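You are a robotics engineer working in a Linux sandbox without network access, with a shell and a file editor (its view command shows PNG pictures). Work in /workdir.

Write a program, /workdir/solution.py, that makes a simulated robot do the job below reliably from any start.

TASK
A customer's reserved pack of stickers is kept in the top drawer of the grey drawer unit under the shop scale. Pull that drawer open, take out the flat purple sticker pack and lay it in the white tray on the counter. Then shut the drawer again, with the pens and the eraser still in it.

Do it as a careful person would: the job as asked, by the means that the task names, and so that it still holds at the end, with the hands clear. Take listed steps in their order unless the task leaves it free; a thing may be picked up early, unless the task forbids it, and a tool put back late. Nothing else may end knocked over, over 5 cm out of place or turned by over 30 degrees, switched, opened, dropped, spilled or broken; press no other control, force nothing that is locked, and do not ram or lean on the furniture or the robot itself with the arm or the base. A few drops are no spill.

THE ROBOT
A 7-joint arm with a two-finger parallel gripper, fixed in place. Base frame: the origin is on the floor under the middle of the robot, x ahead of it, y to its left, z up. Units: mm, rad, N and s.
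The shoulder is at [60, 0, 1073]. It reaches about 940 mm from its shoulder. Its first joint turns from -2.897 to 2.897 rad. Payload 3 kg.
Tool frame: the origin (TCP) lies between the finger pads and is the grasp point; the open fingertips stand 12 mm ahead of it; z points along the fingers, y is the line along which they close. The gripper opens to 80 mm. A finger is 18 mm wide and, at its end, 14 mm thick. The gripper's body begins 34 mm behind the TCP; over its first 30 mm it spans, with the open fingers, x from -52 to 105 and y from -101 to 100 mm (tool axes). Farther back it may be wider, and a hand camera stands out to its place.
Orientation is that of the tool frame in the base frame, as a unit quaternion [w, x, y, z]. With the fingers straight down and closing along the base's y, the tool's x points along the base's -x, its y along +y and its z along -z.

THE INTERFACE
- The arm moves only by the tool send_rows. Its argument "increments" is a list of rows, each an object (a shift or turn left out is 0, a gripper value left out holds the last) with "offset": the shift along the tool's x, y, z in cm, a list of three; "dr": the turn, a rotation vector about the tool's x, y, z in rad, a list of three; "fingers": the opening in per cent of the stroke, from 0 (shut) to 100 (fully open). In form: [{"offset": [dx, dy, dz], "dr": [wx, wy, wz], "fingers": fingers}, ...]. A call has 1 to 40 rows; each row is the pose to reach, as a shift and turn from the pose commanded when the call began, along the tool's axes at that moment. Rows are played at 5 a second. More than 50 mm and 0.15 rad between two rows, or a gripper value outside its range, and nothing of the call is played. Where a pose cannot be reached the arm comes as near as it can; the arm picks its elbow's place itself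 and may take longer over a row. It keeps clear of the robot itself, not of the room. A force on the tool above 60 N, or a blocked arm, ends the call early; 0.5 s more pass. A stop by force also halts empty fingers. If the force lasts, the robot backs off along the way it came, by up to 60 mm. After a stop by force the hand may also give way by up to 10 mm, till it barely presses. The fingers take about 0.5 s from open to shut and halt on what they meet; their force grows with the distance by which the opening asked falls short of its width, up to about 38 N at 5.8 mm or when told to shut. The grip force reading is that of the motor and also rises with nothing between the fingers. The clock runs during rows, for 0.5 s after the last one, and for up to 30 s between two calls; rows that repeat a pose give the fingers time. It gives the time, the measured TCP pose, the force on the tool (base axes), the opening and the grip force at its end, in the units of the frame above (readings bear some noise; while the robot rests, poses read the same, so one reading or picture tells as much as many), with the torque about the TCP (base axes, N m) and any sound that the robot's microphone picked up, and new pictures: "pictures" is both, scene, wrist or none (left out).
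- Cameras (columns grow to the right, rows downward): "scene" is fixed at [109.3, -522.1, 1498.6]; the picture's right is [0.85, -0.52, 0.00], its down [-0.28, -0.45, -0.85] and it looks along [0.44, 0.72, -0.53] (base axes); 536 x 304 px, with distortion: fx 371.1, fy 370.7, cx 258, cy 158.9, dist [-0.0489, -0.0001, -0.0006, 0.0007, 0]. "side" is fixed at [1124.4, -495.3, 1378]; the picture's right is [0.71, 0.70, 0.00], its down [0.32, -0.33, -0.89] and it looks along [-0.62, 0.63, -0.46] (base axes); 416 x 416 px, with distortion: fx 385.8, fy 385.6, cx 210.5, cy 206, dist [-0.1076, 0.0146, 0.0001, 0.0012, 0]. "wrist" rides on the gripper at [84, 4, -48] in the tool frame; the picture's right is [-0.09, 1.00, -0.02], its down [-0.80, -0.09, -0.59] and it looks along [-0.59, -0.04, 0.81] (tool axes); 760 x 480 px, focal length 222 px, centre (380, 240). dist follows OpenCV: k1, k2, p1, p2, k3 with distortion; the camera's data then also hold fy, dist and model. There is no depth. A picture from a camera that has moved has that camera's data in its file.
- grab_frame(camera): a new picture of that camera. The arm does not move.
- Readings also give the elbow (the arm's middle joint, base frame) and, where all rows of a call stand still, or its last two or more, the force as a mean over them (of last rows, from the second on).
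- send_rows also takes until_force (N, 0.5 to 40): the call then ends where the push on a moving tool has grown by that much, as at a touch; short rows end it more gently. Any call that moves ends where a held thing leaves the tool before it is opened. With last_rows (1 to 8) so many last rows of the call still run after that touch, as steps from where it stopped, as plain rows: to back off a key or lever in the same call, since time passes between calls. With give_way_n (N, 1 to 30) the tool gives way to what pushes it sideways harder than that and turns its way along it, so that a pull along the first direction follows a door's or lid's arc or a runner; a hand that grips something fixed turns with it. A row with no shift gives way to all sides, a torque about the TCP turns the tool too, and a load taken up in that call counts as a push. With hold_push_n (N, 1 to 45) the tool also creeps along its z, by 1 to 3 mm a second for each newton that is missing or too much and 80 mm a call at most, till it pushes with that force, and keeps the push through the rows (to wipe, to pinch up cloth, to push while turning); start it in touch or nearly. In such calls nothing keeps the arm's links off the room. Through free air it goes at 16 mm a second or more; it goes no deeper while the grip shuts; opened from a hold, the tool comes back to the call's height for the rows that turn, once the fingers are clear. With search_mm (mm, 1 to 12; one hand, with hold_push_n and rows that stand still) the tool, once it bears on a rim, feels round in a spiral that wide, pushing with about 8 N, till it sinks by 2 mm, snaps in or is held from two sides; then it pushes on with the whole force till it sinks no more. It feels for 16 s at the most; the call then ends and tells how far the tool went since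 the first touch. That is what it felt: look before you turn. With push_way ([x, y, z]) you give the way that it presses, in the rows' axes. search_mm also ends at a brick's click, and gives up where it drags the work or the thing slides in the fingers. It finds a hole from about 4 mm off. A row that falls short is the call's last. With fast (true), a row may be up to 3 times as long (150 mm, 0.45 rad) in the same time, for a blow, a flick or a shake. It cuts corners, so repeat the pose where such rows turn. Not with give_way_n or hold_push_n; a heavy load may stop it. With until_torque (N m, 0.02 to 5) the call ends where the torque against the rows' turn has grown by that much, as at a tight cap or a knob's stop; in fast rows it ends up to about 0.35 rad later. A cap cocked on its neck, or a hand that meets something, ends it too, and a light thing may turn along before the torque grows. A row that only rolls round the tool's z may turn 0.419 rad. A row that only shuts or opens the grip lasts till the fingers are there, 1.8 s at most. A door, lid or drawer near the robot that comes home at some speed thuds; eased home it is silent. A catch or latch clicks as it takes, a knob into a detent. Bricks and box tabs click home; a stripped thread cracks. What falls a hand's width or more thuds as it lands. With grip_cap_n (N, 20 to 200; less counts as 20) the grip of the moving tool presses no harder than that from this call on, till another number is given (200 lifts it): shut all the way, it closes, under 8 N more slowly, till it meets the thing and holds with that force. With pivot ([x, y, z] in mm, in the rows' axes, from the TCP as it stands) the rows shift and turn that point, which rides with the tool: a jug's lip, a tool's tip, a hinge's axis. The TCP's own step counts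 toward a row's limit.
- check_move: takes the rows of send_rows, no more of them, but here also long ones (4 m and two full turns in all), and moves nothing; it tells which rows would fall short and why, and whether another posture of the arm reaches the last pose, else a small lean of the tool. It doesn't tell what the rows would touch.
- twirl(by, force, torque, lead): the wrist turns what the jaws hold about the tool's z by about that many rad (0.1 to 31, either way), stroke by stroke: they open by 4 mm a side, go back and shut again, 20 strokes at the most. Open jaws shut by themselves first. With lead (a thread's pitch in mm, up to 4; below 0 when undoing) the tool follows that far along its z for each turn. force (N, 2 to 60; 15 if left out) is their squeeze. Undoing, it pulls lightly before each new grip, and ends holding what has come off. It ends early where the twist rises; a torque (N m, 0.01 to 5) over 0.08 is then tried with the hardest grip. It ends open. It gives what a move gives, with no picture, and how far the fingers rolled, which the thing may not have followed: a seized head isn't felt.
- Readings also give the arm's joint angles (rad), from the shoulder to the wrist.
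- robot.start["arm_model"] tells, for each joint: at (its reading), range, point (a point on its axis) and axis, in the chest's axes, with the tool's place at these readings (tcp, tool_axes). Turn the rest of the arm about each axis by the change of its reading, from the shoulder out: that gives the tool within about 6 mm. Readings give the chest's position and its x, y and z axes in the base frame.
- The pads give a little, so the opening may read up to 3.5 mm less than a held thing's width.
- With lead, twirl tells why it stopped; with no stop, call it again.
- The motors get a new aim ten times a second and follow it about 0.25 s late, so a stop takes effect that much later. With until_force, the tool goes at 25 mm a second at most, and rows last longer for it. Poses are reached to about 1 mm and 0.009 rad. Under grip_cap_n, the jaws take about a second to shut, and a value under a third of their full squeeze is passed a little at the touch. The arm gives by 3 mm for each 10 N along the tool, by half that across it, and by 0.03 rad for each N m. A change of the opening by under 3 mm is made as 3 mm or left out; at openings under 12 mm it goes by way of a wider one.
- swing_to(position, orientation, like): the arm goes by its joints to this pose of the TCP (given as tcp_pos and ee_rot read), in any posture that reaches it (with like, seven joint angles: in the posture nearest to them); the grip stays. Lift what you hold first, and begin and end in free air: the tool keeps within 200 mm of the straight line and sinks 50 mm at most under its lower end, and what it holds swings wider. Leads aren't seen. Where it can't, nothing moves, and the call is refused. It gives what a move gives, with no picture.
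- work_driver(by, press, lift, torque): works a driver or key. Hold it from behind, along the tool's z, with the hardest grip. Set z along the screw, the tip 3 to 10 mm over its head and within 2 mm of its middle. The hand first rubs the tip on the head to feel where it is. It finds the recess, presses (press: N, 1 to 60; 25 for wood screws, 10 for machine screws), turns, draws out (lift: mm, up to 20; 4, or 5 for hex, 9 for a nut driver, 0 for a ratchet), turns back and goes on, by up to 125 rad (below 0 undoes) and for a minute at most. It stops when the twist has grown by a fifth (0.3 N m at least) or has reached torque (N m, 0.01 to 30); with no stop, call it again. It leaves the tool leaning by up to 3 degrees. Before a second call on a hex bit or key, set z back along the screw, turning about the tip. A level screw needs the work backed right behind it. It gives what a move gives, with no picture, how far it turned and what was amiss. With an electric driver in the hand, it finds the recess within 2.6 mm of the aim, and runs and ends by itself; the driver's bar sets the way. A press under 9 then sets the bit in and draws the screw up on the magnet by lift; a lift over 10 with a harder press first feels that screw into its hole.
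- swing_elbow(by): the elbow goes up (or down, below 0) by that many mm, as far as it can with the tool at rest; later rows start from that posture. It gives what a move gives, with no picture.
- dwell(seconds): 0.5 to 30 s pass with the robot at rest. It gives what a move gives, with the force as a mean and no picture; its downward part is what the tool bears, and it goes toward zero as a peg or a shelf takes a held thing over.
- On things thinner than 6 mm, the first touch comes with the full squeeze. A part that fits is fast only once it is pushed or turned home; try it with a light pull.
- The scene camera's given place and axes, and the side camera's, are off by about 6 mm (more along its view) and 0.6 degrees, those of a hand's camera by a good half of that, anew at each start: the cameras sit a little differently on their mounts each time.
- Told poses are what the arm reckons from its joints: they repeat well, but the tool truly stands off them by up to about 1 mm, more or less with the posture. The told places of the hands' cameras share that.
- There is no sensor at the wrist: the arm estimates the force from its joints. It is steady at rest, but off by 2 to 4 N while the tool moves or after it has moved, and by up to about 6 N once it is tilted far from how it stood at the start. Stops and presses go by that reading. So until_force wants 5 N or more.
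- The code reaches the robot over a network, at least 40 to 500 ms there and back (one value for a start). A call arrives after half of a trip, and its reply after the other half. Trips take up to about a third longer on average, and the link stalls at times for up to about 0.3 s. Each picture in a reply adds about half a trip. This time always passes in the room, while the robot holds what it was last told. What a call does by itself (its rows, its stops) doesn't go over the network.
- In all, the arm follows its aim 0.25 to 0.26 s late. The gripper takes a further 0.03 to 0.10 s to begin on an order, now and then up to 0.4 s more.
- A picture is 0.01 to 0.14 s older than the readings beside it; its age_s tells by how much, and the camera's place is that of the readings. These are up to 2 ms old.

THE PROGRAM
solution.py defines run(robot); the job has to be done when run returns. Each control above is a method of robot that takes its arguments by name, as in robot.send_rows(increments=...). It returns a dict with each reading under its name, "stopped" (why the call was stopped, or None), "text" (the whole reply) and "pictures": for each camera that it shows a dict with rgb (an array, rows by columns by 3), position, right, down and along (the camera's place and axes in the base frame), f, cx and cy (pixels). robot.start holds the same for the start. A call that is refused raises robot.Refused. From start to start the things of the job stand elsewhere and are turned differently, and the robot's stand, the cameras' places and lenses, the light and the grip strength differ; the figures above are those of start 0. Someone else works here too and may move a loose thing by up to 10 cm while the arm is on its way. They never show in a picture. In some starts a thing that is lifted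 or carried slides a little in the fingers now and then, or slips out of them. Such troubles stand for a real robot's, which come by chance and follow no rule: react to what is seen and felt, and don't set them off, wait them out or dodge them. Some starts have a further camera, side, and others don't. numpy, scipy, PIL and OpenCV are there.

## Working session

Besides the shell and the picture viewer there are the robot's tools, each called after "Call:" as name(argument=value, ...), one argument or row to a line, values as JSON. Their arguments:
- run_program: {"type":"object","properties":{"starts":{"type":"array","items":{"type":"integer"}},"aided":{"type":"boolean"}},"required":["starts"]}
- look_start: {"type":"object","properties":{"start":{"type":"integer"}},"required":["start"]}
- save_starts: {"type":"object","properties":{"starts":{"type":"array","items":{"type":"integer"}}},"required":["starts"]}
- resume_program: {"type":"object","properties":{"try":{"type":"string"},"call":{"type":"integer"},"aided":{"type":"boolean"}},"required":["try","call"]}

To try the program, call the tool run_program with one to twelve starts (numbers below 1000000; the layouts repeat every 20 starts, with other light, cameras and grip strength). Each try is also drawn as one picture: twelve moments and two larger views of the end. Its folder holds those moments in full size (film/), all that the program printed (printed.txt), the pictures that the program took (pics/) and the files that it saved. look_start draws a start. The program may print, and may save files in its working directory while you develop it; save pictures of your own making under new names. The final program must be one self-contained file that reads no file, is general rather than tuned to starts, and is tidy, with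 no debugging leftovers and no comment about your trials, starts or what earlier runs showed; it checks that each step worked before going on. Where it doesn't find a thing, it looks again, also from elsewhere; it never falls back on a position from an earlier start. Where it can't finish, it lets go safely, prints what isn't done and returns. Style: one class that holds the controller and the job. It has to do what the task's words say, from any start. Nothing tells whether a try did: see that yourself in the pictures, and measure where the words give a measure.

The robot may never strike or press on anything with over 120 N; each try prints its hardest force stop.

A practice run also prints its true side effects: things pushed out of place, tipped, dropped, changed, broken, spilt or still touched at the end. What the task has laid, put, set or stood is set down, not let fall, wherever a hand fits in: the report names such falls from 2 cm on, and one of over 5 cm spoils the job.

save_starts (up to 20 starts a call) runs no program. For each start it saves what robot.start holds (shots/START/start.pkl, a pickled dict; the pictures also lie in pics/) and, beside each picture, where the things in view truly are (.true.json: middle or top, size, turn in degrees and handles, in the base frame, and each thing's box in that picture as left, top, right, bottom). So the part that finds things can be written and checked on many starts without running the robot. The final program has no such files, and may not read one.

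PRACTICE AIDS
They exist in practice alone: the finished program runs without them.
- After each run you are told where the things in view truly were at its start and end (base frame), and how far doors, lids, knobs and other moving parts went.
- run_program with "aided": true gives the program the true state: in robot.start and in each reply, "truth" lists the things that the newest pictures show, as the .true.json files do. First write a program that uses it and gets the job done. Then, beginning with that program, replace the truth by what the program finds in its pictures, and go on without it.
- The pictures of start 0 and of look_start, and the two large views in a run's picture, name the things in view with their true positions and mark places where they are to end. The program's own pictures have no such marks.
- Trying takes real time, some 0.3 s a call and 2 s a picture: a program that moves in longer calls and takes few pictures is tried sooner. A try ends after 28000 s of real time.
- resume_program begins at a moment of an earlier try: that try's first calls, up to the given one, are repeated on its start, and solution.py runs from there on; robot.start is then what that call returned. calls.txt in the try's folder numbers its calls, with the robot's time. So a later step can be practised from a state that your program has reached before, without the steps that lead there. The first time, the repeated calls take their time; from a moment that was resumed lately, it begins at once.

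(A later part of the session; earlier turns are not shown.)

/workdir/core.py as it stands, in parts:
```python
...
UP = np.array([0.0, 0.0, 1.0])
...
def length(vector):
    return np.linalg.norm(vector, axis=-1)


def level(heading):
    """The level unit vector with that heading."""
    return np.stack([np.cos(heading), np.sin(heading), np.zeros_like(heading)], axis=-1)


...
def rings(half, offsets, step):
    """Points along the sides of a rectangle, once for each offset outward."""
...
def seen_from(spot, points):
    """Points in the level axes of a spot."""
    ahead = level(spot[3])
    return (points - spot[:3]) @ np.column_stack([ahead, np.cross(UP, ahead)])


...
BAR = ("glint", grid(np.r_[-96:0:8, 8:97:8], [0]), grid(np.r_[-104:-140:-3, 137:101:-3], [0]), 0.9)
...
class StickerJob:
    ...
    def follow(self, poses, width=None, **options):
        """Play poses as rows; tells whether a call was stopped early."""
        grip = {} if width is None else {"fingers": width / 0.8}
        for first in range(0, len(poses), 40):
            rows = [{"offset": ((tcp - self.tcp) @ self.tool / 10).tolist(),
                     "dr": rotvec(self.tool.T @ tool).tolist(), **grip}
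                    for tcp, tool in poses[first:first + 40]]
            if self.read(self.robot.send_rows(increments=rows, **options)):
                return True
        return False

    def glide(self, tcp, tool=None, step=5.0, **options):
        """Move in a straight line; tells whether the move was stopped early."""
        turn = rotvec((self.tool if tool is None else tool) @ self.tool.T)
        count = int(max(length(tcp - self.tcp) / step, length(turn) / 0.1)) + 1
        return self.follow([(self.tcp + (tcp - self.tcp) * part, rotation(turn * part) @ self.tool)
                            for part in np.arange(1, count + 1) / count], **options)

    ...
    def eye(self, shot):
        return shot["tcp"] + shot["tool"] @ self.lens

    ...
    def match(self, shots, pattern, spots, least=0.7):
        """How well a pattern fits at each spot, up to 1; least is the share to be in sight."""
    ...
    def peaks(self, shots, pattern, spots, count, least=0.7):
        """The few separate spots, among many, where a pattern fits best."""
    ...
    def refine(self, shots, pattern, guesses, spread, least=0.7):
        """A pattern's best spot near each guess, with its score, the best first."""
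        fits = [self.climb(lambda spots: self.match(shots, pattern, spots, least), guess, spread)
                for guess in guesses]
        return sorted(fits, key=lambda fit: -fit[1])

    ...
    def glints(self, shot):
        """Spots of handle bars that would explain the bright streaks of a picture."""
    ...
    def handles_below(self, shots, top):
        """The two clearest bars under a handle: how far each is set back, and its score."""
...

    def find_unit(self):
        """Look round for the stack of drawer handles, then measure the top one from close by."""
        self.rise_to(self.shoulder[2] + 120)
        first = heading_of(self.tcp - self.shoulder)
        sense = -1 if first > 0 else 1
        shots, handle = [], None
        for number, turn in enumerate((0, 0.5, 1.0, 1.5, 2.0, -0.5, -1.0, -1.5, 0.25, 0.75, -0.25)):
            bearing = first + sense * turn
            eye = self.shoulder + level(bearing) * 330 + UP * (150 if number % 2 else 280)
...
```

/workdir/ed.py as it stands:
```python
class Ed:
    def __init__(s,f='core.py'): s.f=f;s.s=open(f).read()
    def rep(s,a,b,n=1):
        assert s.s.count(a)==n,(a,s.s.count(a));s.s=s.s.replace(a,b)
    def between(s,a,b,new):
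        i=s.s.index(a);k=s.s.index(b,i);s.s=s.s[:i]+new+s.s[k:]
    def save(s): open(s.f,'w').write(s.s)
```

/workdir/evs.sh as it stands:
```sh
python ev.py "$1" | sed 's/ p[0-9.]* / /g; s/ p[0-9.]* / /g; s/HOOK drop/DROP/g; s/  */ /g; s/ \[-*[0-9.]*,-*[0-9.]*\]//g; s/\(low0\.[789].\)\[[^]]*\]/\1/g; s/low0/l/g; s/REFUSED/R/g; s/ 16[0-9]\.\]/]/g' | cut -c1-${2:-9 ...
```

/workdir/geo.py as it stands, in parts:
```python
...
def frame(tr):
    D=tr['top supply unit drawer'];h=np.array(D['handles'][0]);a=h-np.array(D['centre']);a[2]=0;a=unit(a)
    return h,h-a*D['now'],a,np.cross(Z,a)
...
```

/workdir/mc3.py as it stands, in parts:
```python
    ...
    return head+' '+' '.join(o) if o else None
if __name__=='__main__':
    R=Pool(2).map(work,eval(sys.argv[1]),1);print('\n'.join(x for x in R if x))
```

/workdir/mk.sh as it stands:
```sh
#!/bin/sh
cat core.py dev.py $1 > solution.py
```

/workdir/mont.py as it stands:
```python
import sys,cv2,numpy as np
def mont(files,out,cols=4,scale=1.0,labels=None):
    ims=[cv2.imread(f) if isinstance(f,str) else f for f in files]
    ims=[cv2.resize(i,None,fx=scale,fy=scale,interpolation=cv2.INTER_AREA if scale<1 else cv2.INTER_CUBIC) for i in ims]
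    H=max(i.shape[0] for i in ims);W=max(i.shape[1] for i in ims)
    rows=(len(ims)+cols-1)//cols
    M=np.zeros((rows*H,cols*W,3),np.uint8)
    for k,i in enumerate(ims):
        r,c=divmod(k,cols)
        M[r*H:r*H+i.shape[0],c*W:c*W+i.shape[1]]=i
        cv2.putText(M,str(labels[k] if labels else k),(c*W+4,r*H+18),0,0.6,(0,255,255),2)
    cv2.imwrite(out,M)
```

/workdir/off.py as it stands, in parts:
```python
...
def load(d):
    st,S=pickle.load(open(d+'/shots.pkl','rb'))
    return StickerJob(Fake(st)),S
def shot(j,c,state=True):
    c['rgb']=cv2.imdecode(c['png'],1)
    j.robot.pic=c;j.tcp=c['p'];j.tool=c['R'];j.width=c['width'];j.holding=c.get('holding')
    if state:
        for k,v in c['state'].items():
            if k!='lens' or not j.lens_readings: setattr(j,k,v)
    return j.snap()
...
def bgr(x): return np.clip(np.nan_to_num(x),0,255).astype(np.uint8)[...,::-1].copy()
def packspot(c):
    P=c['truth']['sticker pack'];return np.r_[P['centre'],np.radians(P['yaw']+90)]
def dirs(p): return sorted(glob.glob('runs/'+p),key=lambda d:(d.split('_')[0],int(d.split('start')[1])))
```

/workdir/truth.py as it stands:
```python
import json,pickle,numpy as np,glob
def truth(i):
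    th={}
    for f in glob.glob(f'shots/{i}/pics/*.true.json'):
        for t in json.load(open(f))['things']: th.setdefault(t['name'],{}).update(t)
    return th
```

```bash
cd /workdir && ./evs.sh '016*' 1300
```

```text
016_start47 g.62 g.92 F p.91@222,-117,-29 A l.89 w59.2 DROP [ -39. -153.] F p.94@-31,-143,113 A l.80 w59.0 DROP [ -85. -325.] F A l.53[10.8 -2.3] w59.8 DROP [ -92. -375.] F A l.52[ 7.9 -5.6] w58.9 t0.96 V p.85@-107,-424,113 <click> home 
016_start51 g.79 g.91 F p.82@247,-62,-29 A l.90 w58.9 DROP [ -2. -114.] F p.99@76,-43,-29 OPEN_FURTHER F p.99@101,-44,-29 A l.82 w58.9 DROP [ 6. -111.] F p.91@123,-202,-29 OPEN_FURTHER NUDGE l.94 F p.91@149,-168,-29 NUDGE l.92 F p.91@179,-132,-29 A l.89 w58.9 DROP [ 44. -90.] F p.92@146,-72,-29 A l.90 w58.9 t1.00 V p.77@-101,-377,112 <click> home 
016_start52 g.47 g.90 F p.88@253,-19,-29 A l.88 w58.7 DROP [ 51. -87.] F p.90@118,-211,-29 OPEN_FURTHER F p.90@144,-211,-29 NUDGE l.85 F p.91@143,-208,-29 NUDGE l.83 F p.92@144,-208,-29 NUDGE l.83 F p.91@144,-208,-29 NUDGE l.83 F p.92@155,-170,-29 NUDGE l.89 F p.90@168,-127,-29 A l.86 w58.7 DROP [ 94. -106.] <thud> F p.94@97,-110,-29 A l.89 w58.7 DROP [ -26. -132.] F p.94@-33,-135,113 A l.90 w58.7 t1.00 V p.86@-119,-363,112 <click> home 
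016_start54 g.52 g.81 F p.88@288,-20,-29 A l.86 w58.9 DROP [ 25. -101.] F p.80@127,-161,-29 A l.83 w58.9 DROP [ 102. -131.] <thud> F p.84@105,-143,-29 A l.89 w58.9 SLIP[ 99.9 -163.7 21.7] F p.81@101,-144,-29 A None F p.83@103,-144,-29 A l.92 w59.1 SLIP[ 100.1 -117.8 24.2] F p.80@99,-147,-29 OPEN_FURTHER F p.81@128,-146,-29 A l.84 w58.9 DROP [ -77. -266.] F p.83@-55,-272,113 A l.73 w58.9 t1.00 V p.84@-126,-549,112 <click> home 
016_start56 g.80 g.98 F p.85@256,45,-29 A l.85 w58.9 DROP [ 24. -102.] F p.93@247,-77,-29 A l.90 w58.9 DROP [ 79. -88.] <thud> F p.95@96,-81,-29 A l.91 w58.9 SLIP[ 93. -82.4 35. ] F p.95@101,-78,-29 A l.14[ 3.1 -1.3] None F p.94@154,-38,-29 A l.90 w58.9 DROP [-121. -375.] F A l.68[-0.6 -0.6] w59.2 t1.00 V p.88@-153,-466,113 <click> home 
016_start57 g.70 g.81 F p.87@202,-44,-29 A l.86 w58.8 DROP [ 9. -108.] F p.96@197,-110,-29 A l.86 w58.8 SLIP[ 195.4 -114.7 153. ] F p.96@172,-128,-29 A l.85 w58.8 DROP [ 53. -93.] <thud> F p.96@58,-69,-29 OPEN_FURTHER F p.96@85,-68,-29 OPEN_FURTHER NUDGE l.84 F p.97@126,-50,-29 A l.88 w58.8 DROP [ -55. -178.] F p.76@-54,-178,113 A l.85 w58.8 t1.00 V p.85@-171,-413,112 <click> home 
016_start58 g.40 g.92 F p.89@279,-134,-29 A l.78 w58.8 DROP [ 53. -92.] F p.98@70,-95,-29 A l.88 w58.7 SLIP[ 85.3 -107.5 71.7] F p.98@80,-107,-29 A l.04[-1.6 4.7] None F p.97@52,-171,-29 OPEN_FURTHER F p.98@78,-171,-29 OPEN_FURTHER NUDGE l.77 F p.99@108,-138,-29 A l.83 w58.9 DROP [ 6. -110.] F p.93@18,-143,-29 A l.67[10.2 -1.5] w59.0 SLIP[ -19.9 -127.6 163. ] DROP [ -20. -128.] F p.98@100,-127,-29 A l.86 w58.7 t1.00 V p.90@-135,-446,112 <click> home 
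016_start60 g.54 g.80 F p.67@266,-9,-29 A l.84 w59.2 DROP [ 39. -93.] F p.92@34,-187,-29 OPEN_FURTHER F p.94@59,-187,-29 OPEN_FURTHER NUDGE l.88 F p.97@91,-153,-29 A l.85 w58.8 DROP [ 3. -112.] F p.92@-15,-126,113 A l.97 w58.8 DROP [ -59. -227.] F p.69@-60,-228,113 A l.94 w58.8 t1.00 V p.81@-159,-447,111 <click> home 
016_start61 g.73 g.96 notray F p.81@293,72,-29 A l.93 w58.9 SLIP[274. 106.4 26.3] F p.81@294,73,-29 A l.01[ -4.6 -11.2] None F p.85@228,5,-29 A l.86 w58.9 DROP [ 43. -93.] F p.00@52,-134,-29 OPEN_FURTHER F p.00@76,-133,-29 A l.85 w58.9 DROP [ 55. -104.] <thud> F p.83@37,-128,-29 OPEN_FURTHER NUDGE l.82 F p.89@77,-110,-29 OPEN_FURTHER NUDGE l.87 F p.91@118,-92,-29 A l.89 w59.2 DROP [-127. -406.] F NUDGE l.77 F NUDGE l.75 F NUDGE l.77 F NUDGE l.78 F NUDGE l.76 F NUDGE l.76 F NUDGE l.78 F NUDGE l.78 F NUDGE l.79 F NUDGE l.78 F NUDGE l.77 F NUDGE l.77 F NUDGE l.78 F NUDGE l.77 F NUDGE l.78 F NUDGE l.77 F NUDGE l.77 <click> home Not done: laying the sticker pack in the tray (the sticker pack kept getting away).
016_start63 g.72 g.90 F p.91@224,-136,-29 A l.90 w58.8 DROP [ 84. -97.] F p.99@38,-194,-29 OPEN_FURTHER F p.99@62,-195,-29 OPEN_FURTHER NUDGE l.93 F p.99@102,-176,-29 OPEN_FURTHER NUDGE l.81 F p.99@134,-145,-29 A l.85 w58.8 DROP [ -6. -117.] F p.98@31,-100,-29 OPEN_FURTHER NUDGE l.91 F p.00@73,-83,-29 A None F p.99@72,-82,-29 OPEN_FURTHER NUDGE l.92 F p.99@115,-65,-29 A l.90 w58.8 DROP [ -32. -142.] F p.93@46,-154,-29 OPEN_FURTHER NUDGE l.95 F p.92@48,-153,-29 OPEN_FURTHER NUDGE l.96 F p.91@63,-146,-29 OPEN_FURTHER NUDGE l.97 F p.92@94,-114,-29 A None F p.92@95,-114,-29 A None F p.92@95,-115,-29 OPEN_FURTHER NUDGE l.98 F p.92@126,-83,-29 A l.91 w58.8 t1.00 V p.87@-94,-375,112 <click> home 
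```

```bash
cd /workdir && for s in 61 52 63; do echo == $s; grep -A9 '^ *nudge(' runs/016_start$s/log.txt | grep -e "until_force': [57]" -e hold_push | sed -e 's/ q \[[^]]*\]//' -e 's/STOP.*/ STOP/' -e "s/'push_way': //" -e 's/\(\.[0-9][0-9]\)[0-9]*/\1/g' -e 's/  */ /g' -e 's/send_rows//' | head -14; done; grep 'pack_in ->' runs/016_start61/log.txt | tail -2;  grep 'refit_tray ->' runs/016_start61/log.txt | tail -2
cat > t15.py <<'E'
from off import *
ims=[];lab=[]
for a in sys.argv[1:]:
    d,n=a.split(':');j,S=load('runs/'+d)
    k=[k for k,c in enumerate(S) if c['tag'].endswith('nudge')][int(n)]
    for k in (k-1,k):
        c=S[k];s=shot(j,c);ims.append(bgr(c['rgb']));lab.append(a[4:])
mont(ims[0::2]+ims[1::2],'v/p.png',len(ims)//2,0.7,lab[0::2]*2)
E
python t15.py 016_start61:4 016_start52:1
```

```text
== 61
 #110  17 {'until_force': 5} t=227 u [ 61.1 -112.4 -10.8] w 0.0 F [-0.2, 0.7, 1.7] STOP
 #111  9 {'hold_push_n': 6, [0.14, 0.00, 0.98]} t=230 u [102.3 -94.5 -11. ] w 0.0 F [-1.2, 1.1, 6.6] 
 #122  17 {'until_force': 5} t=260 u [ 78.8 -91.2 -10.8] w 0.0 F [-0.4, 1.3, 1.7] STOP
 #123  10 {'hold_push_n': 6, [0.0, 0.00, 0.99]} t=263 u [119.7 -73.6 -10.8] w 0.0 F [0.7, 1.4, 6.4] 
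== 52
 #67  17 {'until_force': 5} t=139 u [ 112.1 -183.6 -9.4] w 0.0 F [-0.8, -2.0, 5.9] STOP
 #68  9 {'hold_push_n': 6, [0.15, -0.00, 0.98]} t=141 u [ 125.1 -140.6 -16.3] w 0.0 F [-0.6, -0.2, 1.8] 
 #99  17 {'until_force': 5} t=218 u [ 128.9 -183.1 -8.9] w 0.0 F [0.8, 1.0, 1.1] STOP
 #100  9 {'hold_push_n': 6, [0.14, -0.00, 0.98]} t=221 u [ 142.6 -140.3 -10.3] w 0.0 F [-1.6, 1.7, 7.3] 
 #111  18 {'until_force': 5} t=248 u [ 136.6 -169.3 -9.9] w 0.0 F [1.3, -0.5, 0.9] STOP
 #112  10 {'hold_push_n': 6, [0.00, -0.00, 0.99]} t=251 u [ 148.9 -125.8 -10. ] w 0.0 F [-2.9, 1.3, 7.6] 
== 63
 #68  17 {'until_force': 5} t=145 u [ 111.1 -211.7 -7.5] w 0.0 F [1.7, 0.7, 1.1] STOP
 #69  10 {'hold_push_n': 6, [-0.38, 0.00, 0.92]} t=148 u [ 151.2 -193.8 -8.1] w 0.0 F [1.7, 1.8, 6.4] 
 #80  17 {'until_force': 5} t=176 u [ 125.9 -164.9 -9.6] w 0.0 F [0.3, 1.2, 1.5] STOP
 #81  10 {'hold_push_n': 6, [-0.00, 0.00, 0.99]} t=179 u [ 158. -133.7 -9.8] w 0.0 F [0.0, 0.5, 5.4] 
 #110  17 {'until_force': 5} t=245 u [ 59.8 -99.9 -8.6] w 0.0 F [0.0, 0.6, 2.0] STOP
 #111  9 {'hold_push_n': 6, [0.14, 0.00, 0.98]} t=248 u [100.7 -81.7 -8.7] w 0.0 F [0.9, 2.0, 5.4] 
 #126  18 {'until_force': 5} t=285 u [ 83. -68.7 -9.9] w 0.0 F [1.6, 0.5, 2.8] STOP
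 #127  10 {'hold_push_n': 6, [0.00, 0.00, 0.99]} t=288 u [124.2 -50.9 -9.8] w 0.0 F [2.0, 2.9, 6.7] 
 #156  17 {'until_force': 5} t=354 u [ 63.1 -132.3 -9.6] w 0.0 F [0.5, 1.3, 4.1] STOP
 #157  10 {'hold_push_n': 6, [0.14, -0.00, 0.98]} t=356 u [ 104.1 -114.4 -18.5] w 0.0 F [-0.2, 2.1, 1.5] 
 #168  17 {'until_force': 5} t=387 u [ 65.2 -131.4 -9.5] w 0.1 F [0.0, -0.4, 3.9] STOP
 #169  10 {'hold_push_n': 6, [0.15, 6.20e-05, 0.98]} t=390 u [ 106.8 -114.5 -15.5] w 0.1 F [1.3, 0.3, 1.0] 
 #180  17 {'until_force': 5} t=421 u [ 61.6 -128. -8.6] w 0.0 F [1.3, 1.7, 3.6] STOP
 #181  10 {'hold_push_n': 6, [0.14, -0.00, 0.98]} t=423 u [ 93.6 -96.2 -8.6] w 0.0 F [-0.3, 0.2, 3.6] 
  pack_in -> [[343.53 954.01 904.28   3.62],0.22] (0.5s) u[-357. -215.  113.] ERR [-221.8  195.6] dz 3 yaw -67.7
  pack_in -> [[170.89 711.67 904.28   4.78],0.89] (0.5s) u[-111. -382.  113.] ERR [4.6 2.5] dz 3 yaw -1.0
  refit_tray -> True (0.2s) ERR [ 1.6 -0.8] yaw -0.9
  refit_tray -> True (0.2s) ERR [ 0.9 -0. ] yaw -0.7
```

View /workdir/v/p.png

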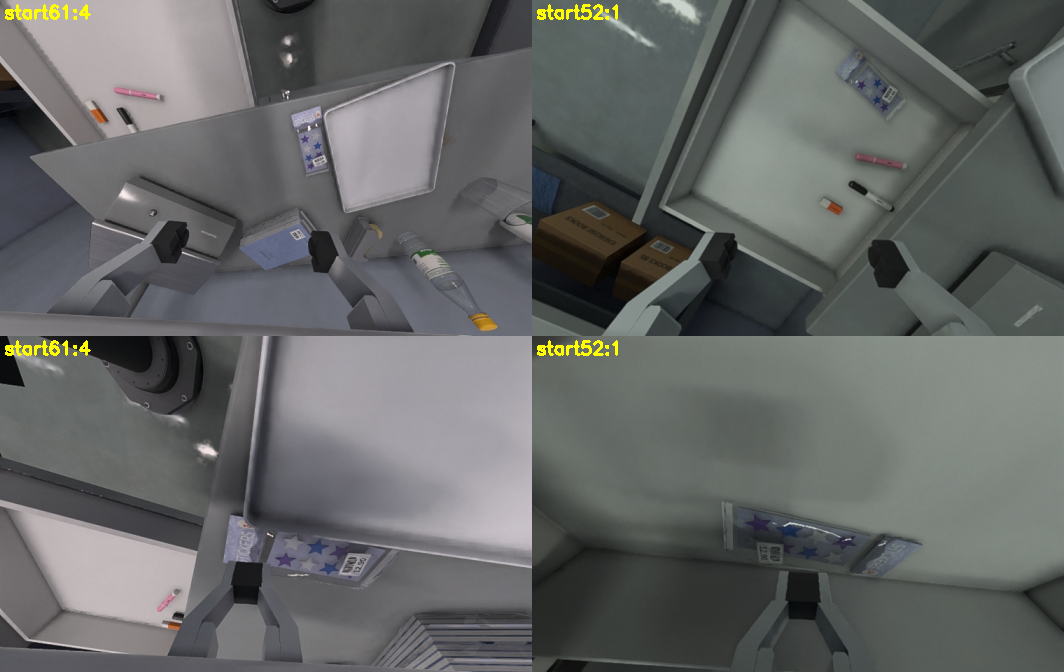

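```bash
cd /workdir && for s in 61 52; do echo == $s; grep -A11 '^ *nudge(' runs/016_start$s/log.txt | grep -e "until_force': [578]" -e hold_push -e search | sed -e 's/ q \[[^]]*\]//' -e 's/STOP.*/ STOP/' -e "s/'push_way': //" -e 's/\(\.[0-9][0-9]\)[0-9]*/\1/g' -e 's/  */ /g' -e 's/send_rows//' | head -14; done; grep 'pack_in ->' runs/016_start52/log.txt | sed -n 5,9p
```

```text
== 61
 #108  21 {'until_force': 8} t=223 u [ 61.3 -112.5 17.1] w 0.0 F [0.2, 1.4, 2.8] 
 search purple 0.82 moved [2.4 1.2]
 #110  17 {'until_force': 5} t=227 u [ 61.1 -112.4 -10.8] w 0.0 F [-0.2, 0.7, 1.7] STOP
 #111  9 {'hold_push_n': 6, [0.14, 0.00, 0.98]} t=230 u [102.3 -94.5 -11. ] w 0.0 F [-1.2, 1.1, 6.6] 
 #120  20 {'until_force': 8} t=256 u [ 78.5 -92.2 15.9] w 0.0 F [0.7, 0.1, 2.6] 
 search purple 0.87 moved [3.2 0.2]
 #122  17 {'until_force': 5} t=260 u [ 78.8 -91.2 -10.8] w 0.0 F [-0.4, 1.3, 1.7] STOP
 #123  10 {'hold_push_n': 6, [0.0, 0.00, 0.99]} t=263 u [119.7 -73.6 -10.8] w 0.0 F [0.7, 1.4, 6.4] 
 #154  20 {'until_force': 8} t=336 u [ -55.3 -396.9 158.3] w 0.0 F [1.2, 0.0, 1.5] 
 search purple 0.77 moved [-1.3 -9. ]
 #165  20 {'until_force': 8} t=363 u [ -53.6 -396.9 157.1] w 0.0 F [0.1, 1.3, 2.3] 
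 search purple 0.75 moved [-1.5 -9.2]
 #176  20 {'until_force': 8} t=390 u [ -55.7 -397.2 157.7] w 0.0 F [1.4, -0.5, 2.7] 
 search purple 0.77 moved [-0.9 -9.4]
== 52
 #65  21 {'until_force': 8} t=136 u [ 112. -183.3 17. ] w 0.0 F [0.6, -1.1, 2.1] 
 search purple 0.85 moved [-0.8 7.2]
 #67  17 {'until_force': 5} t=139 u [ 112.1 -183.6 -9.4] w 0.0 F [-0.8, -2.0, 5.9] STOP
 #68  9 {'hold_push_n': 6, [0.15, -0.00, 0.98]} t=141 u [ 125.1 -140.6 -16.3] w 0.0 F [-0.6, -0.2, 1.8] 
 #77  20 {'until_force': 8} t=166 u [ 128.6 -183.9 17.5] w 0.0 F [0.1, -0.7, 1.9] 
 search purple 0.83 moved [0.7 8.2]
 #87  21 {'until_force': 8} t=190 u [ 129.2 -183.2 16.9] w 0.0 F [1.1, -0.1, 2.6] 
 search purple 0.83 moved [-0.8 8.1]
 #97  21 {'until_force': 8} t=215 u [ 129.3 -183.2 17.1] w 0.0 F [-0.1, 0.3, 2.2] 
 search purple 0.83 moved [-1.1 7.9]
 #99  17 {'until_force': 5} t=218 u [ 128.9 -183.1 -8.9] w 0.0 F [0.8, 1.0, 1.1] STOP
 #100  9 {'hold_push_n': 6, [0.14, -0.00, 0.98]} t=221 u [ 142.6 -140.3 -10.3] w 0.0 F [-1.6, 1.7, 7.3] 
 #109  20 {'until_force': 8} t=245 u [ 137. -168.8 16.5] w 0.0 F [0.1, -0.3, 1.9] 
 search purple 0.89 moved [0.7 5.1]
  pack_in -> [[369.26 304.94 758.28   4.44],0.90] (0.4s) u[ 144. -211.  -29.] ERR [-0.7 -1. ] dz 0 yaw -1.8
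  pack_in -> [[372.26 305.75 758.28   4.45],0.91] (0.4s) u[ 143. -208.  -29.] ERR [-2.7 -0.4] dz 0 yaw -2.3
  pack_in -> [[372.02 304.63 758.28   4.44],0.92] (0.4s) u[ 144. -208.  -29.] ERR [-1.6 -0.4] dz 0 yaw -2.4
  pack_in -> [[372.08 304.48 758.28   4.45],0.91] (0.4s) u[ 144. -208.  -29.] ERR [-1.5 -0.3] dz 0 yaw -2.3
  pack_in -> [[409.48 289.73 758.28   4.57],0.92] (0.4s) u[ 155. -170.  -29.] ERR [-0.7 -0.6] dz 0 yaw -1.4
```

```bash
cd /workdir && cat > t16.py <<'E'
from off import *
D=[]
for d in dirs('016*')+dirs('013*'):
    j,S=load(d)
    for c in S[:3]: shot(j,c)
    n=0
    for c in S:
        if c['tag'].endswith(('nudge','pick')) and 'sticker pack' in c['truth'] and c['truth']['sticker pack'].get('tilt',0)%180<2 and n<7:
            D.append((j,shot(j,c),packspot(c),c['truth']['sticker pack'].get('tilt',0),c['tag'][-4:]));n+=1
print(len(D),[ (t,sum(x[3]==t for x in D)) for t in set(x[3] for x in D)])
def pat(p):
    f=lambda o:rings(p[:2],o,5)+(p[2],0)
    return ("purple",f([-1.5,-3]),f([1.5,3]),0.12)
from scipy.optimize import minimize
for name,p0 in (('sheet',[54,24.5,-18,0]),('header',[17.5,30,62.5,0])):
  for tl in (0,180):
    E=[x for x in D if abs(x[3]-tl)<3]
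    if not E: continue
    f=lambda p:-np.mean([j.match([s],pat(p),(P+(0,0,p[3],0))[None],least=0.4)[0] for j,s,P,_,_ in E])
    r=minimize(f,p0,method='Nelder-Mead',options=dict(initial_simplex=np.vstack([p0,p0+3*np.eye(4)]),maxfev=200))
    print(name,tl,len(E),f(np.array(p0)).round(2),r.x,r.fun)
E
python t16.py
```

```text
72 [(0, 49), (180, 23)]
sheet 0 49 -0.54 [ 54.36  25.75 -17.77  -4.9 ] -0.7009192599570123
sheet 180 23 -0.15 [ 63.    25.83 -17.97   6.  ] -0.5020429571932766
header 0 49 -0.54 [18.36 31.5  62.79 -2.54] -0.6876356068571283
header 180 23 -0.2 [21.32 25.5  50.26  5.83] -0.5019512700494239
```

```bash
cd /workdir && python - <<'E'
from ed import Ed
e=Ed()
e.rep('''        in_place = (np.abs(seen_from(pack, seen[:3])) < (18, 8)).all()
''','''        in_place = (np.abs(seen_from(np.r_[pack[:3], spot[3]], seen[:3])) < (18, 8)).all()
''')
e.rep("self.glide(self.tcp + stroke, hold_push_n=6, push_way=(-UP @ self.tool).tolist())","""self.glide(self.tcp + stroke, step=3, hold_push_n=9,
                           push_way=(-UP @ self.tool).tolist())""")
e.rep('''        cost = (0.005 * (along + 10) ** 2 + 0.4 * np.abs(across) + 25 * np.abs(tilt)
                + 60 * np.exp(-gap.clip(0) / 10))''','''        cost = (0.01 * (along + 10) ** 2 + 0.4 * np.abs(across) + 40 * np.abs(tilt)
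                + 60 * np.exp(-gap.clip(0) / 10) + self.miss_cost(tcp, heading))''')
e.rep('''        for miss in self.misses:
            apart = length(tcp - miss[:3])
            cost += 50 * np.exp(-apart / 20) + 15 * np.cos(heading - miss[3]) * (apart < 70)
''','')
e.rep('''        cost = 0.004 * (along + 8) ** 2 + 25 * np.abs(tilt) + 60 * np.exp(-gap.clip(0) / 8)
''','''        cost = (0.004 * (along + 8) ** 2 + 25 * np.abs(tilt) + 60 * np.exp(-gap.clip(0) / 8)
                + self.miss_cost(tcp, heading))
''')
e.rep('''    def plan_grasp(self''','''    def miss_cost(self, tcp, heading):
        """A cost for hand poses that are like ones that have failed."""
        cost = 0.0
        for miss in self.misses:
            apart = length(tcp - miss[:3])
            cost += 50 * np.exp(-apart / 20) + 15 * np.cos(heading - miss[3]) * (apart < 70)
        return cost

    def plan_grasp(self''')
e.save()
E
./mk.sh && python -c "import solution"
```

```text
(no output)
```

Call:
run_program(
  starts=[100,101,102,103,104,105,106,107,108,109,110,111],
)

```text
start 100: the program ran to its end; ended at 168 s after 67 calls; force stops 0; side effects: none; picture: runs/017_start100/film.png
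truly, at the start (base frame, mm): top supply unit drawer middle [929.0, 222.0, 782.0], slid to 94.7 (shut 0.0, open 475.0); sticker pack middle [874.0, 176.0, 771.0], turned -97.0 degrees; weighing tray top [628.0, 549.0, 906.0], turned 119.0 degrees; weighing tray middle [628.0, 549.0, 912.0], turned 119.0 degrees
truly, at the end (base frame, mm): top supply unit drawer middle [997.0, 288.0, 782.0], slid to 0.0 (shut 0.0, open 475.0); sticker pack middle [617.0, 545.0, 914.0], turned 29.0 degrees; weighing tray top [628.0, 549.0, 906.0], turned 119.0 degrees; shop scale tare button middle [1049.0, 143.0, 968.0], slid to -0.0 (shut 0.0, open 2.0)
truly, parts that move: top supply unit drawer slides from 0 (shut) to 475 (open) mm: 94.7 at the start, -0 to 450.1 on the way, 0 at the end; shop scale tare button slides from 0 (shut) to 2 (open) mm: -0 at the start, -0 to -0 on the way, -0 at the end; second supply unit drawer slides from 0 (shut) to 475 (open) mm: 0 at the start, 0 to 0 on the way, 0 at the end; third supply unit drawer slides from 0 (shut) to 475 (open) mm: 0 at the start, 0 to 0 on the way, 0 at the end

start 101: the program ran to its end; ended at 188 s after 84 calls; force stops 0; side effects: none; picture: runs/017_start101/film.png
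truly, at the start (base frame, mm): top supply unit drawer middle [553.0, 751.0, 773.0], slid to 88.8 (shut 0.0, open 475.0); sticker pack middle [624.0, 654.0, 761.0], turned 119.0 degrees; weighing tray top [9.0, 774.0, 897.0], turned 100.0 degrees
truly, at the end (base frame, mm): top supply unit drawer middle [555.0, 839.0, 773.0], slid to 0.0 (shut 0.0, open 475.0); sticker pack middle [5.0, 768.0, 905.0], turned -5.0 degrees; weighing tray top [9.0, 774.0, 897.0], turned 100.0 degrees; shop scale tare button middle [584.0, 785.0, 958.0], slid to -0.0 (shut 0.0, open 2.0)
truly, parts that move: top supply unit drawer slides from 0 (shut) to 475 (open) mm: 88.8 at the start, 0 to 448.5 on the way, 0 at the end; shop scale tare button slides from 0 (shut) to 2 (open) mm: -0 at the start, -0 to -0 on the way, -0 at the end; supply cupboard door turns from 0 (shut) to 108 (open) degrees: 0 at the start, 0 to 0 on the way, 0 at the end

start 102: the program ran to its end; ended at 155 s after 69 calls; force stops 0; side effects: none; picture: runs/017_start102/film.png
truly, at the start (base frame, mm): top supply unit drawer middle [829.0, -464.0, 773.0], slid to 55.1 (shut 0.0, open 475.0); sticker pack middle [874.0, -605.0, 761.0], turned 12.0 degrees; weighing tray top [760.0, -139.0, 897.0], turned -79.0 degrees; weighing tray middle [760.0, -139.0, 903.0], turned -79.0 degrees
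truly, at the end (base frame, mm): top supply unit drawer middle [884.0, -460.0, 773.0], slid to 0.0 (shut 0.0, open 475.0); sticker pack middle [747.0, -147.0, 905.0], turned 12.0 degrees; weighing tray top [760.0, -139.0, 897.0], turned -79.0 degrees; shop scale tare button middle [877.0, -652.0, 958.0], slid to -0.0 (shut 0.0, open 2.0); weighing tray middle [760.0, -139.0, 903.0], turned -79.0 degrees; shop scale middle [970.0, -527.0, 1104.0], turned -59.0 degrees
truly, parts that move: top supply unit drawer slides from 0 (shut) to 475 (open) mm: 55.1 at the start, -0 to 447.1 on the way, 0 at the end; shop scale tare button slides from 0 (shut) to 2 (open) mm: -0 at the start, -0 to -0 on the way, -0 at the end; second supply unit drawer slides from 0 (shut) to 475 (open) mm: 0 at the start, 0 to 0 on the way, 0 at the end; third supply unit drawer slides from 0 (shut) to 475 (open) mm: 0 at the start, 0 to 0 on the way, 0 at the end

start 103: the program ran to its end; ended at 166 s after 67 calls; force stops 0; side effects: none; picture: runs/017_start103/film.png
truly, at the start (base frame, mm): top supply unit drawer middle [876.0, 482.0, 779.0], slid to 0.0 (shut 0.0, open 475.0); weighing tray top [552.0, 664.0, 903.0], turned 147.0 degrees
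truly, at the end (base frame, mm): top supply unit drawer middle [876.0, 482.0, 779.0], slid to 0.0 (shut 0.0, open 475.0); sticker pack middle [511.0, 638.0, 911.0], turned 57.0 degrees; weighing tray top [552.0, 664.0, 903.0], turned 147.0 degrees; shop scale tare button middle [890.0, 396.0, 965.0], slid to -0.0 (shut 0.0, open 2.0); shop scale middle [1004.0, 502.0, 1110.0], turned -70.0 degrees
truly, parts that move: top supply unit drawer slides from 0 (shut) to 475 (open) mm: 0 at the start, 0 to 445.5 on the way, 0 at the end; shop scale tare button slides from 0 (shut) to 2 (open) mm: -0 at the start, -0 to -0 on the way, -0 at the end; second supply unit drawer slides from 0 (shut) to 475 (open) mm: 0 at the start, 0 to 0 on the way, 0 at the end; third supply unit drawer slides from 0 (shut) to 475 (open) mm: 0 at the start, 0 to 0 on the way, 0 at the end

start 104: the program ran to its end; ended at 178 s after 77 calls; force stops 0; side effects: none; picture: runs/017_start104/film.png
truly, at the start (base frame, mm): top supply unit drawer middle [811.0, 391.0, 776.0], slid to 83.9 (shut 0.0, open 475.0); sticker pack middle [745.0, 459.0, 764.0], turned 123.0 degrees; weighing tray top [388.0, 840.0, 900.0], turned 122.0 degrees
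truly, at the end (base frame, mm): top supply unit drawer middle [877.0, 443.0, 776.0], slid to 0.1 (shut 0.0, open 475.0); sticker pack middle [429.0, 765.0, 908.0], turned -57.0 degrees; weighing tray top [388.0, 840.0, 900.0], turned 122.0 degrees; shop scale middle [1011.0, 432.0, 1107.0], turned -28.0 degrees
truly, parts that move: top supply unit drawer slides from 0 (shut) to 475 (open) mm: 83.9 at the start, 0.1 to 445.4 on the way, 0.1 at the end; shop scale tare button slides from 0 (shut) to 2 (open) mm: -0 at the start, -0 to -0 on the way, -0 at the end; second supply unit drawer slides from 0 (shut) to 475 (open) mm: 0 at the start, 0 to 0 on the way, 0 at the end; third supply unit drawer slides from 0 (shut) to 475 (open) mm: 0 at the start, 0 to 0 on the way, 0 at the end; supply cupboard door turns from 0 (shut) to 108 (open) degrees: 0 at the start, 0 to 0 on the way, 0 at the end

start 105: the program ran to its end; ended at 164 s after 70 calls; force stops 0; side effects: none; picture: runs/017_start105/film.png
truly, at the start (base frame, mm): top supply unit drawer middle [689.0, 617.0, 772.0], slid to 54.8 (shut 0.0, open 475.0); sticker pack middle [651.0, 537.0, 760.0], turned -177.0 degrees; weighing tray top [123.0, 565.0, 896.0], turned -142.0 degrees; weighing tray middle [123.0, 565.0, 902.0], turned -142.0 degrees
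truly, at the end (base frame, mm): top supply unit drawer middle [689.0, 672.0, 772.0], slid to 0.0 (shut 0.0, open 475.0); sticker pack middle [116.0, 570.0, 904.0], turned -51.0 degrees; weighing tray top [123.0, 565.0, 896.0], turned -142.0 degrees; shop scale middle [756.0, 769.0, 1103.0], turned 58.0 degrees
truly, parts that move: top supply unit drawer slides from 0 (shut) to 475 (open) mm: 54.8 at the start, -0 to 444.6 on the way, 0 at the end; second supply unit drawer slides from 0 (shut) to 475 (open) mm: 0 at the start, 0 to 0 on the way, 0 at the end; third supply unit drawer slides from 0 (shut) to 475 (open) mm: 0 at the start, 0 to 0 on the way, 0 at the end; supply cupboard door turns from 0 (shut) to 108 (open) degrees: 0 at the start, 0 to 0 on the way, 0 at the end

start 106: the program ran to its end; ended at 191 s after 82 calls; force stops 0; side effects: none; picture: runs/017_start106/film.png
truly, at the start (base frame, mm): top supply unit drawer middle [786.0, 587.0, 777.0], slid to 0.0 (shut 0.0, open 475.0); weighing tray top [394.0, 787.0, 901.0], turned 41.0 degrees
truly, at the end (base frame, mm): top supply unit drawer middle [786.0, 587.0, 777.0], slid to 0.2 (shut 0.0, open 475.0); sticker pack middle [395.0, 773.0, 909.0], turned 132.0 degrees; weighing tray top [394.0, 787.0, 901.0], turned 41.0 degrees; shop scale tare button middle [771.0, 528.0, 962.0], slid to -0.0 (shut 0.0, open 2.0); shop scale middle [911.0, 596.0, 1108.0], turned -87.0 degrees
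truly, parts that move: top supply unit drawer slides from 0 (shut) to 475 (open) mm: 0 at the start, 0 to 444.9 on the way, 0.2 at the end; shop scale tare button slides from 0 (shut) to 2 (open) mm: -0 at the start, -0 to -0 on the way, -0 at the end; second supply unit drawer slides from 0 (shut) to 475 (open) mm: 0 at the start, 0 to 0 on the way, 0 at the end; third supply unit drawer slides from 0 (shut) to 475 (open) mm: 0 at the start, 0 to 0 on the way, 0 at the end

start 107: the program ran to its end; ended at 181 s after 71 calls; force stops 0; side effects: none; picture: runs/017_start107/film.png
truly, at the start (base frame, mm): top supply unit drawer middle [829.0, -393.0, 780.0], slid to 0.0 (shut 0.0, open 475.0); weighing tray top [700.0, 34.0, 904.0], turned -99.0 degrees; weighing tray middle [700.0, 34.0, 910.0], turned -99.0 degrees
truly, at the end (base frame, mm): top supply unit drawer middle [829.0, -393.0, 780.0], slid to 0.0 (shut 0.0, open 475.0); sticker pack middle [708.0, 34.0, 912.0], turned 172.0 degrees; weighing tray top [701.0, 34.0, 904.0], turned -99.0 degrees; shop scale tare button middle [823.0, -589.0, 965.0], slid to -0.0 (shut 0.0, open 2.0); shop scale middle [918.0, -466.0, 1111.0], turned -61.0 degrees
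truly, parts that move: top supply unit drawer slides from 0 (shut) to 475 (open) mm: 0 at the start, 0 to 445.8 on the way, 0 at the end; shop scale tare button slides from 0 (shut) to 2 (open) mm: -0 at the start, -0 to -0 on the way, -0 at the end; second supply unit drawer slides from 0 (shut) to 475 (open) mm: 0 at the start, 0 to 0 on the way, 0 at the end; third supply unit drawer slides from 0 (shut) to 475 (open) mm: 0 at the start, 0 to 0 on the way, 0 at the end

start 108: the program ran to its end; ended at 157 s after 69 calls; force stops 0; side effects: none; picture: runs/017_start108/film.png
truly, at the start (base frame, mm): top supply unit drawer middle [723.0, 555.0, 774.0], slid to 0.0 (shut 0.0, open 475.0); weighing tray top [293.0, 784.0, 898.0], turned -74.0 degrees
truly, at the end (base frame, mm): top supply unit drawer middle [722.0, 555.0, 774.0], slid to 0.1 (shut 0.0, open 475.0); sticker pack middle [273.0, 767.0, 906.0], turned 16.0 degrees; weighing tray top [293.0, 785.0, 898.0], turned -74.0 degrees; shop scale tare button middle [872.0, 419.0, 960.0], slid to -0.0 (shut 0.0, open 2.0); shop scale middle [856.0, 574.0, 1105.0], turned -17.0 degrees
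truly, parts that move: top supply unit drawer slides from 0 (shut) to 475 (open) mm: 0 at the start, 0 to 389.3 on the way, 0.1 at the end; shop scale tare button slides from 0 (shut) to 2 (open) mm: -0 at the start, -0 to -0 on the way, -0 at the end; second supply unit drawer slides from 0 (shut) to 475 (open) mm: 0 at the start, 0 to 0 on the way, 0 at the end; third supply unit drawer slides from 0 (shut) to 475 (open) mm: 0 at the start, 0 to 0 on the way, 0 at the end

start 109: the program ran to its end; ended at 221 s after 93 calls; force stops 0; side effects: none; picture: runs/017_start109/film.png
truly, at the start (base frame, mm): top supply unit drawer middle [766.0, 272.0, 782.0], slid to 0.0 (shut 0.0, open 475.0); weighing tray top [369.0, 575.0, 906.0], turned 157.0 degrees; shop scale tare button middle [736.0, 207.0, 967.0], slid to -0.0 (shut 0.0, open 2.0); weighing tray middle [369.0, 575.0, 912.0], turned 157.0 degrees
truly, at the end (base frame, mm): top supply unit drawer middle [766.0, 272.0, 782.0], slid to 0.0 (shut 0.0, open 475.0); sticker pack middle [372.0, 562.0, 914.0], turned -113.0 degrees; weighing tray top [369.0, 575.0, 906.0], turned 157.0 degrees; shop scale tare button middle [736.0, 207.0, 967.0], slid to -0.0 (shut 0.0, open 2.0); shop scale middle [880.0, 266.0, 1113.0], turned -91.0 degrees
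truly, parts that move: top supply unit drawer slides from 0 (shut) to 475 (open) mm: 0 at the start, 0 to 300.5 on the way, 0 at the end; shop scale tare button slides from 0 (shut) to 2 (open) mm: -0 at the start, -0 to -0 on the way, -0 at the end; second supply unit drawer slides from 0 (shut) to 475 (open) mm: 0 at the start, 0 to 0 on the way, 0 at the end; third supply unit drawer slides from 0 (shut) to 475 (open) mm: 0 at the start, 0 to 0 on the way, 0 at the end

start 110: the program ran to its end; ended at 158 s after 68 calls; force stops 0; side effects: none; picture: runs/017_start110/film.png
truly, at the start (base frame, mm): top supply unit drawer middle [688.0, 482.0, 779.0], slid to 39.8 (shut 0.0, open 475.0); weighing tray top [281.0, 776.0, 903.0], turned -57.0 degrees
truly, at the end (base frame, mm): top supply unit drawer middle [715.0, 511.0, 779.0], slid to 0.3 (shut 0.0, open 475.0); sticker pack middle [273.0, 753.0, 911.0], turned -146.0 degrees; weighing tray top [281.0, 776.0, 903.0], turned -57.0 degrees; shop scale middle [849.0, 526.0, 1110.0], turned 13.0 degrees
truly, parts that move: top supply unit drawer slides from 0 (shut) to 475 (open) mm: 39.8 at the start, 0.3 to 359.2 on the way, 0.3 at the end; second supply unit drawer slides from 0 (shut) to 475 (open) mm: 0 at the start, 0 to 0 on the way, 0 at the end; third supply unit drawer slides from 0 (shut) to 475 (open) mm: 0 at the start, 0 to 0 on the way, 0 at the end

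start 111: the program ran to its end; ended at 154 s after 70 calls; force stops 0; side effects: none; picture: runs/017_start111/film.png
truly, at the start (base frame, mm): top supply unit drawer middle [894.0, 380.0, 786.0], slid to 27.4 (shut 0.0, open 475.0); weighing tray top [578.0, 599.0, 910.0], turned 114.0 degrees; weighing tray middle [578.0, 599.0, 916.0], turned 114.0 degrees
truly, at the end (base frame, mm): top supply unit drawer middle [916.0, 397.0, 786.0], slid to 0.0 (shut 0.0, open 475.0); sticker pack middle [564.0, 597.0, 918.0], turned -155.0 degrees; weighing tray top [578.0, 599.0, 910.0], turned 114.0 degrees; shop scale tare button middle [951.0, 266.0, 971.0], slid to -0.0 (shut 0.0, open 2.0); shop scale middle [1033.0, 398.0, 1117.0], turned -55.0 degrees; weighing tray middle [578.0, 599.0, 916.0], turned 114.0 degrees
truly, parts that move: top supply unit drawer slides from 0 (shut) to 475 (open) mm: 27.4 at the start, -0 to 446.4 on the way, 0 at the end; shop scale tare button slides from 0 (shut) to 2 (open) mm: -0 at the start, -0 to -0 on the way, -0 at the end; second supply unit drawer slides from 0 (shut) to 475 (open) mm: 0 at the start, 0 to 0 on the way, 0 at the end; third supply unit drawer slides from 0 (shut) to 475 (open) mm: 0 at the start, 0 to 0 on the way, 0 at the end
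```

```bash
cd /workdir && ./evs.sh '017*' 300; cat > t17.py <<'E'
from off import *
from truth import truth
from multiprocessing import Pool
def work(d):
    k=int(d.split('start')[1]);j,S=load(d);h,h0,a,s_=frame(truth(k%20))
    sh=[shot(j,c,False) for c in S if 'find_unit' in c['tag'] and c['state']['home'] is None]
    o=[]
    for n in range(3,len(sh)+1):
        shots=sh[n-3:n]
        seeds = np.vstack([j.glints(x) for x in shots]);seeds = seeds[length(seeds[:, :3] - j.shoulder) < 1100]
        T=[(0,0)];F=[(0,0)]
        for spot, score in j.refine(shots, BAR, j.peaks(shots, BAR, seeds, 4), (10, 10, 8, 0.04)):
            if np.cross(level(spot[3]), UP) @ (j.shoulder - spot[:3]) < 0: spot[3] += np.pi
            b=j.handles_below(shots, spot)[1]
            (T if length(spot[:3]-h)<40 else F).append((score,b.mean()))
        f=lambda L:'%.2f/%.2f'%max(L,key=lambda x:x[0]+2*x[1])
        o.append(f(T)+' x'+f(F))
    return k,' > '.join(o)
if __name__=='__main__':
    D={}
    for d in dirs('00[7-9]*')+dirs('01*'): D[int(d.split('start')[1])]=d
    R=dict(Pool(2).map(work,list(D.values())))
    for l in range(20): print(l,' | '.join(R[k] for k in sorted(R) if k%20==l).replace('0.','.'))
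E
python t17.py
```

```text
017_start100 g.59 g.88 F p.91@272,-8,-29 A l.89 w58.9 t1.00 V p.86@-154,-448,111 <click> home 
017_start101 g.59 g.92 F p.72@291,70,-29 A l.85 w58.8 SLIP[271.5 107.2 63.7] F p.75@283,76,-29 A l.86 w58.8 t1.00 V p.77@-164,-548,112 <click> home 
017_start102 g.59 g.95 F p.87@167,141,-29 A l.86 w58.7 t0.99 V p.81@-132,-323,112 <click> home 
017_start103 g.68 g.87 F p.86@223,-137,-29 A l.86 w58.8 t1.00 V p.78@-94,-368,113 <click> home 
017_start104 g.78 g.93 F p.86@210,-94,-29 A l.90 w58.8 t0.64 TRACK_TRAY t1.00 t1.00 t1.00 g.00 V p.84@-90,-528,113 <click> home 
017_start105 g.45 g.91 F p.77@278,-44,-29 A l.89 w59.0 t1.00 V p.77@-145,-575,112 <click> home 
017_start106 g.79 g.93 F p.89@251,177,-29 NUDGE l.94 F p.89@249,133,-29 A l.92 w58.7 t1.00 V p.85@-120,-415,112 <click> home 
017_start107 g.53 g.95 F p.95@226,-116,-29 A l.88 w58.9 t1.00 V p.84@-114,-426,111 <click> home 
017_start108 g.75 g.87 F p.87@185,-74,-29 A l.83 w58.8 t1.00 V p.79@-115,-477,112 <click> home 
017_start109 g.82 g.93 F p.92@134,-130,-29 NUDGE l.81 F p.89@132,-87,-29 NUDGE l.81 F p.89@129,-41,-29 A l.90 w58.8 t1.00 V p.80@-147,-479,113 <click> home 
017_start110 g.68 g.84 F p.87@136,-119,-29 A l.90 w58.9 t1.00 V p.87@-124,-487,113 <click> home 
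017_start111 g.61 g.89 F p.90@249,-62,-29 A l.92 w58.9 t1.00 V p.92@-100,-377,112 <click> home 
0 .66/.62 x.31/.49 | .53/.45 x.13/.23 | .54/.46 x.40/.47 | .59/.52 x.35/.48
1 .61/.51 x.36/.46 | .38/.45 x.34/.27 | .58/.52 x.17/.22 | .73/.76 x.56/.44 | .59/.49 x.47/.50
2 .56/.48 x.17/.33 | .70/.62 x.25/.55 | .49/.42 x.14/.26 | .59/.58 x.18/.40
3 .75/.69 x.48/.56 | .87/.80 x.56/.80 | .72/.66 x.42/.55 | .72/.65 x.49/.65 | .68/.63 x.51/.59
4 .86/.64 x.50/.45 | .72/.56 x.34/.31 | .67/.51 x.30/.30 | .61/.56 x.31/.52 | .78/.63 x.54/.54
5 .45/.41 x.40/.32 | .63/.59 x.48/.36 | .60/.55 x.34/.49 | .45/.39 x.26/.04
6 .78/.67 x.61/.65 | .77/.61 x.57/.58 | .80/.73 x.54/.72 | .79/.70 x.62/.65
7 .51/.48 x.51/.44 | .77/.64 x.42/.58 | .62/.56 x.59/.53 | .53/.44 x.53/.41
8 .78/.71 x.56/.61 | .74/.68 x.52/.58 | .67/.65 x.44/.62 | .75/.67 x.49/.60
9 .63/.54 x.52/.43 | .63/.57 x.26/.02 | .60/.54 x.24/.01 | .82/.72 x.33/.02
10 .80/.59 x.82/.60 | .67/.71 x.47/.69 | .86/.69 x.70/.69 | .68/.60 x.24/.17
11 .84/.68 x.55/.68 | .65/.59 x.55/.56 | .79/.66 x.50/.65 | .60/.57 x.51/.55
12 .58/.56 x.34/.55 | .41/.35 x.31/.34 | .47/.44 x.45/.44
13 .72/.62 x.62/.62 | .70/.65 x.36/.58 | .35/.45 x.22/.45
14 .60/.53 x.17/.39 | .75/.58 x.22/.19 | .52/.45 x.25/.33
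15 .76/.70 x.52/.68 | .69/.67 x.37/.55 | .66/.63 x.31/.33
16 .70/.56 x.44/.48 | .79/.66 x.32/.45 | .80/.63 x.41/.28
17 .49/.45 x.30/.40 | .68/.61 x.46/.58 | .70/.67 x.55/.50
18 .70/.67 x.42/.49 | .58/.46 x.21/.20 | .40/.47 x.31/.40
19 .34/.46 x.33/.42 | .48/.64 x.34/.52 | .36/.47 x.33/.47
```

```bash
cd /workdir && cat > t18.py <<'E'
from off import *
from truth import truth
from multiprocessing import Pool
def work(d):
    k=int(d.split('start')[1]);j,S=load(d);h,h0,a,s_=frame(truth(k%20));A=np.array([a,s_,UP])
    o=[]
    for stage in (0,1):
        shots=[shot(j,c,False) for c in S if 'find_unit' in c['tag'] and (c['state']['home'] is None)==(stage==0)]
        if not stage: shots=shots[-3:]
        seeds = np.vstack([j.glints(x) for x in shots]);seeds = seeds[length(seeds[:, :3] - j.shoulder) < 1100]
        L=[]
        for spot, score in j.refine(shots, BAR, j.peaks(shots, BAR, seeds, 4), (10, 10, 8, 0.04)):
            if np.cross(level(spot[3]), UP) @ (j.shoulder - spot[:3]) < 0: spot[3] += np.pi
            b=j.handles_below(shots, spot)[1]
            L.append((score+b.sum(),(A@(spot[:3]-h)).round().astype(int)))
        T=max([x for x in L if length(x[1])<40]+[(0,np.zeros(3))],key=lambda x:x[0]);F=max([x for x in L if length(x[1])>=40]+[(0,np.zeros(3))],key=lambda x:x[0])
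        o.append((T[0]-F[0],T[1],F[1]))
    return k,o
if __name__=='__main__':
    D={}
    for d in dirs('00[7-9]*')+dirs('01*'): D[int(d.split('start')[1])]=d
    R=dict(Pool(2).map(work,list(D.values())))
    for st in (0,1):
        for k in sorted(R,key=lambda k:R[k][st][0])[:8]: print(st,k,'%.2f'%R[k][st][0],*R[k][st][1:])
        E=np.array([R[k][st][1] for k in R]);print('err',E.min(0),E.max(0))
E
python t18.py
```

```text
0 10 -0.04 [15 -1 29] [21 -7 41]
0 52 0.02 [ 13 -13  25] [  14  -21 -110]
0 59 0.03 [13 -9 12] [ 61 -19  65]
0 107 0.07 [ 10 -23  28] [ 26 -53 -63]
0 101 0.09 [  9 -11  14] [ 49 -21  62]
0 7 0.09 [ 11 -13  22] [  12  -18 -112]
0 47 0.10 [5 0 2] [ 20 -23  36]
0 19 0.10 [-13  -1  -2] [ 22 -18  34]
err [-13 -23 -15] [15  5 30]
1 7 0.52 [ 2 -1  2] [40  2 29]
1 30 0.52 [0 1 3] [60 -3 43]
1 52 0.52 [3 1 2] [42  3 31]
1 3 0.52 [2 0 2] [46 -1 64]
1 17 0.52 [2 0 2] [55 -8 38]
1 110 0.54 [2 2 3] [ 15   5 -48]
1 49 0.54 [ 0 -1  1] [ 82  -2 -38]
1 60 0.55 [ 4 -1  2] [35  6 45]
err [-1 -3  1] [5 3 5]
```

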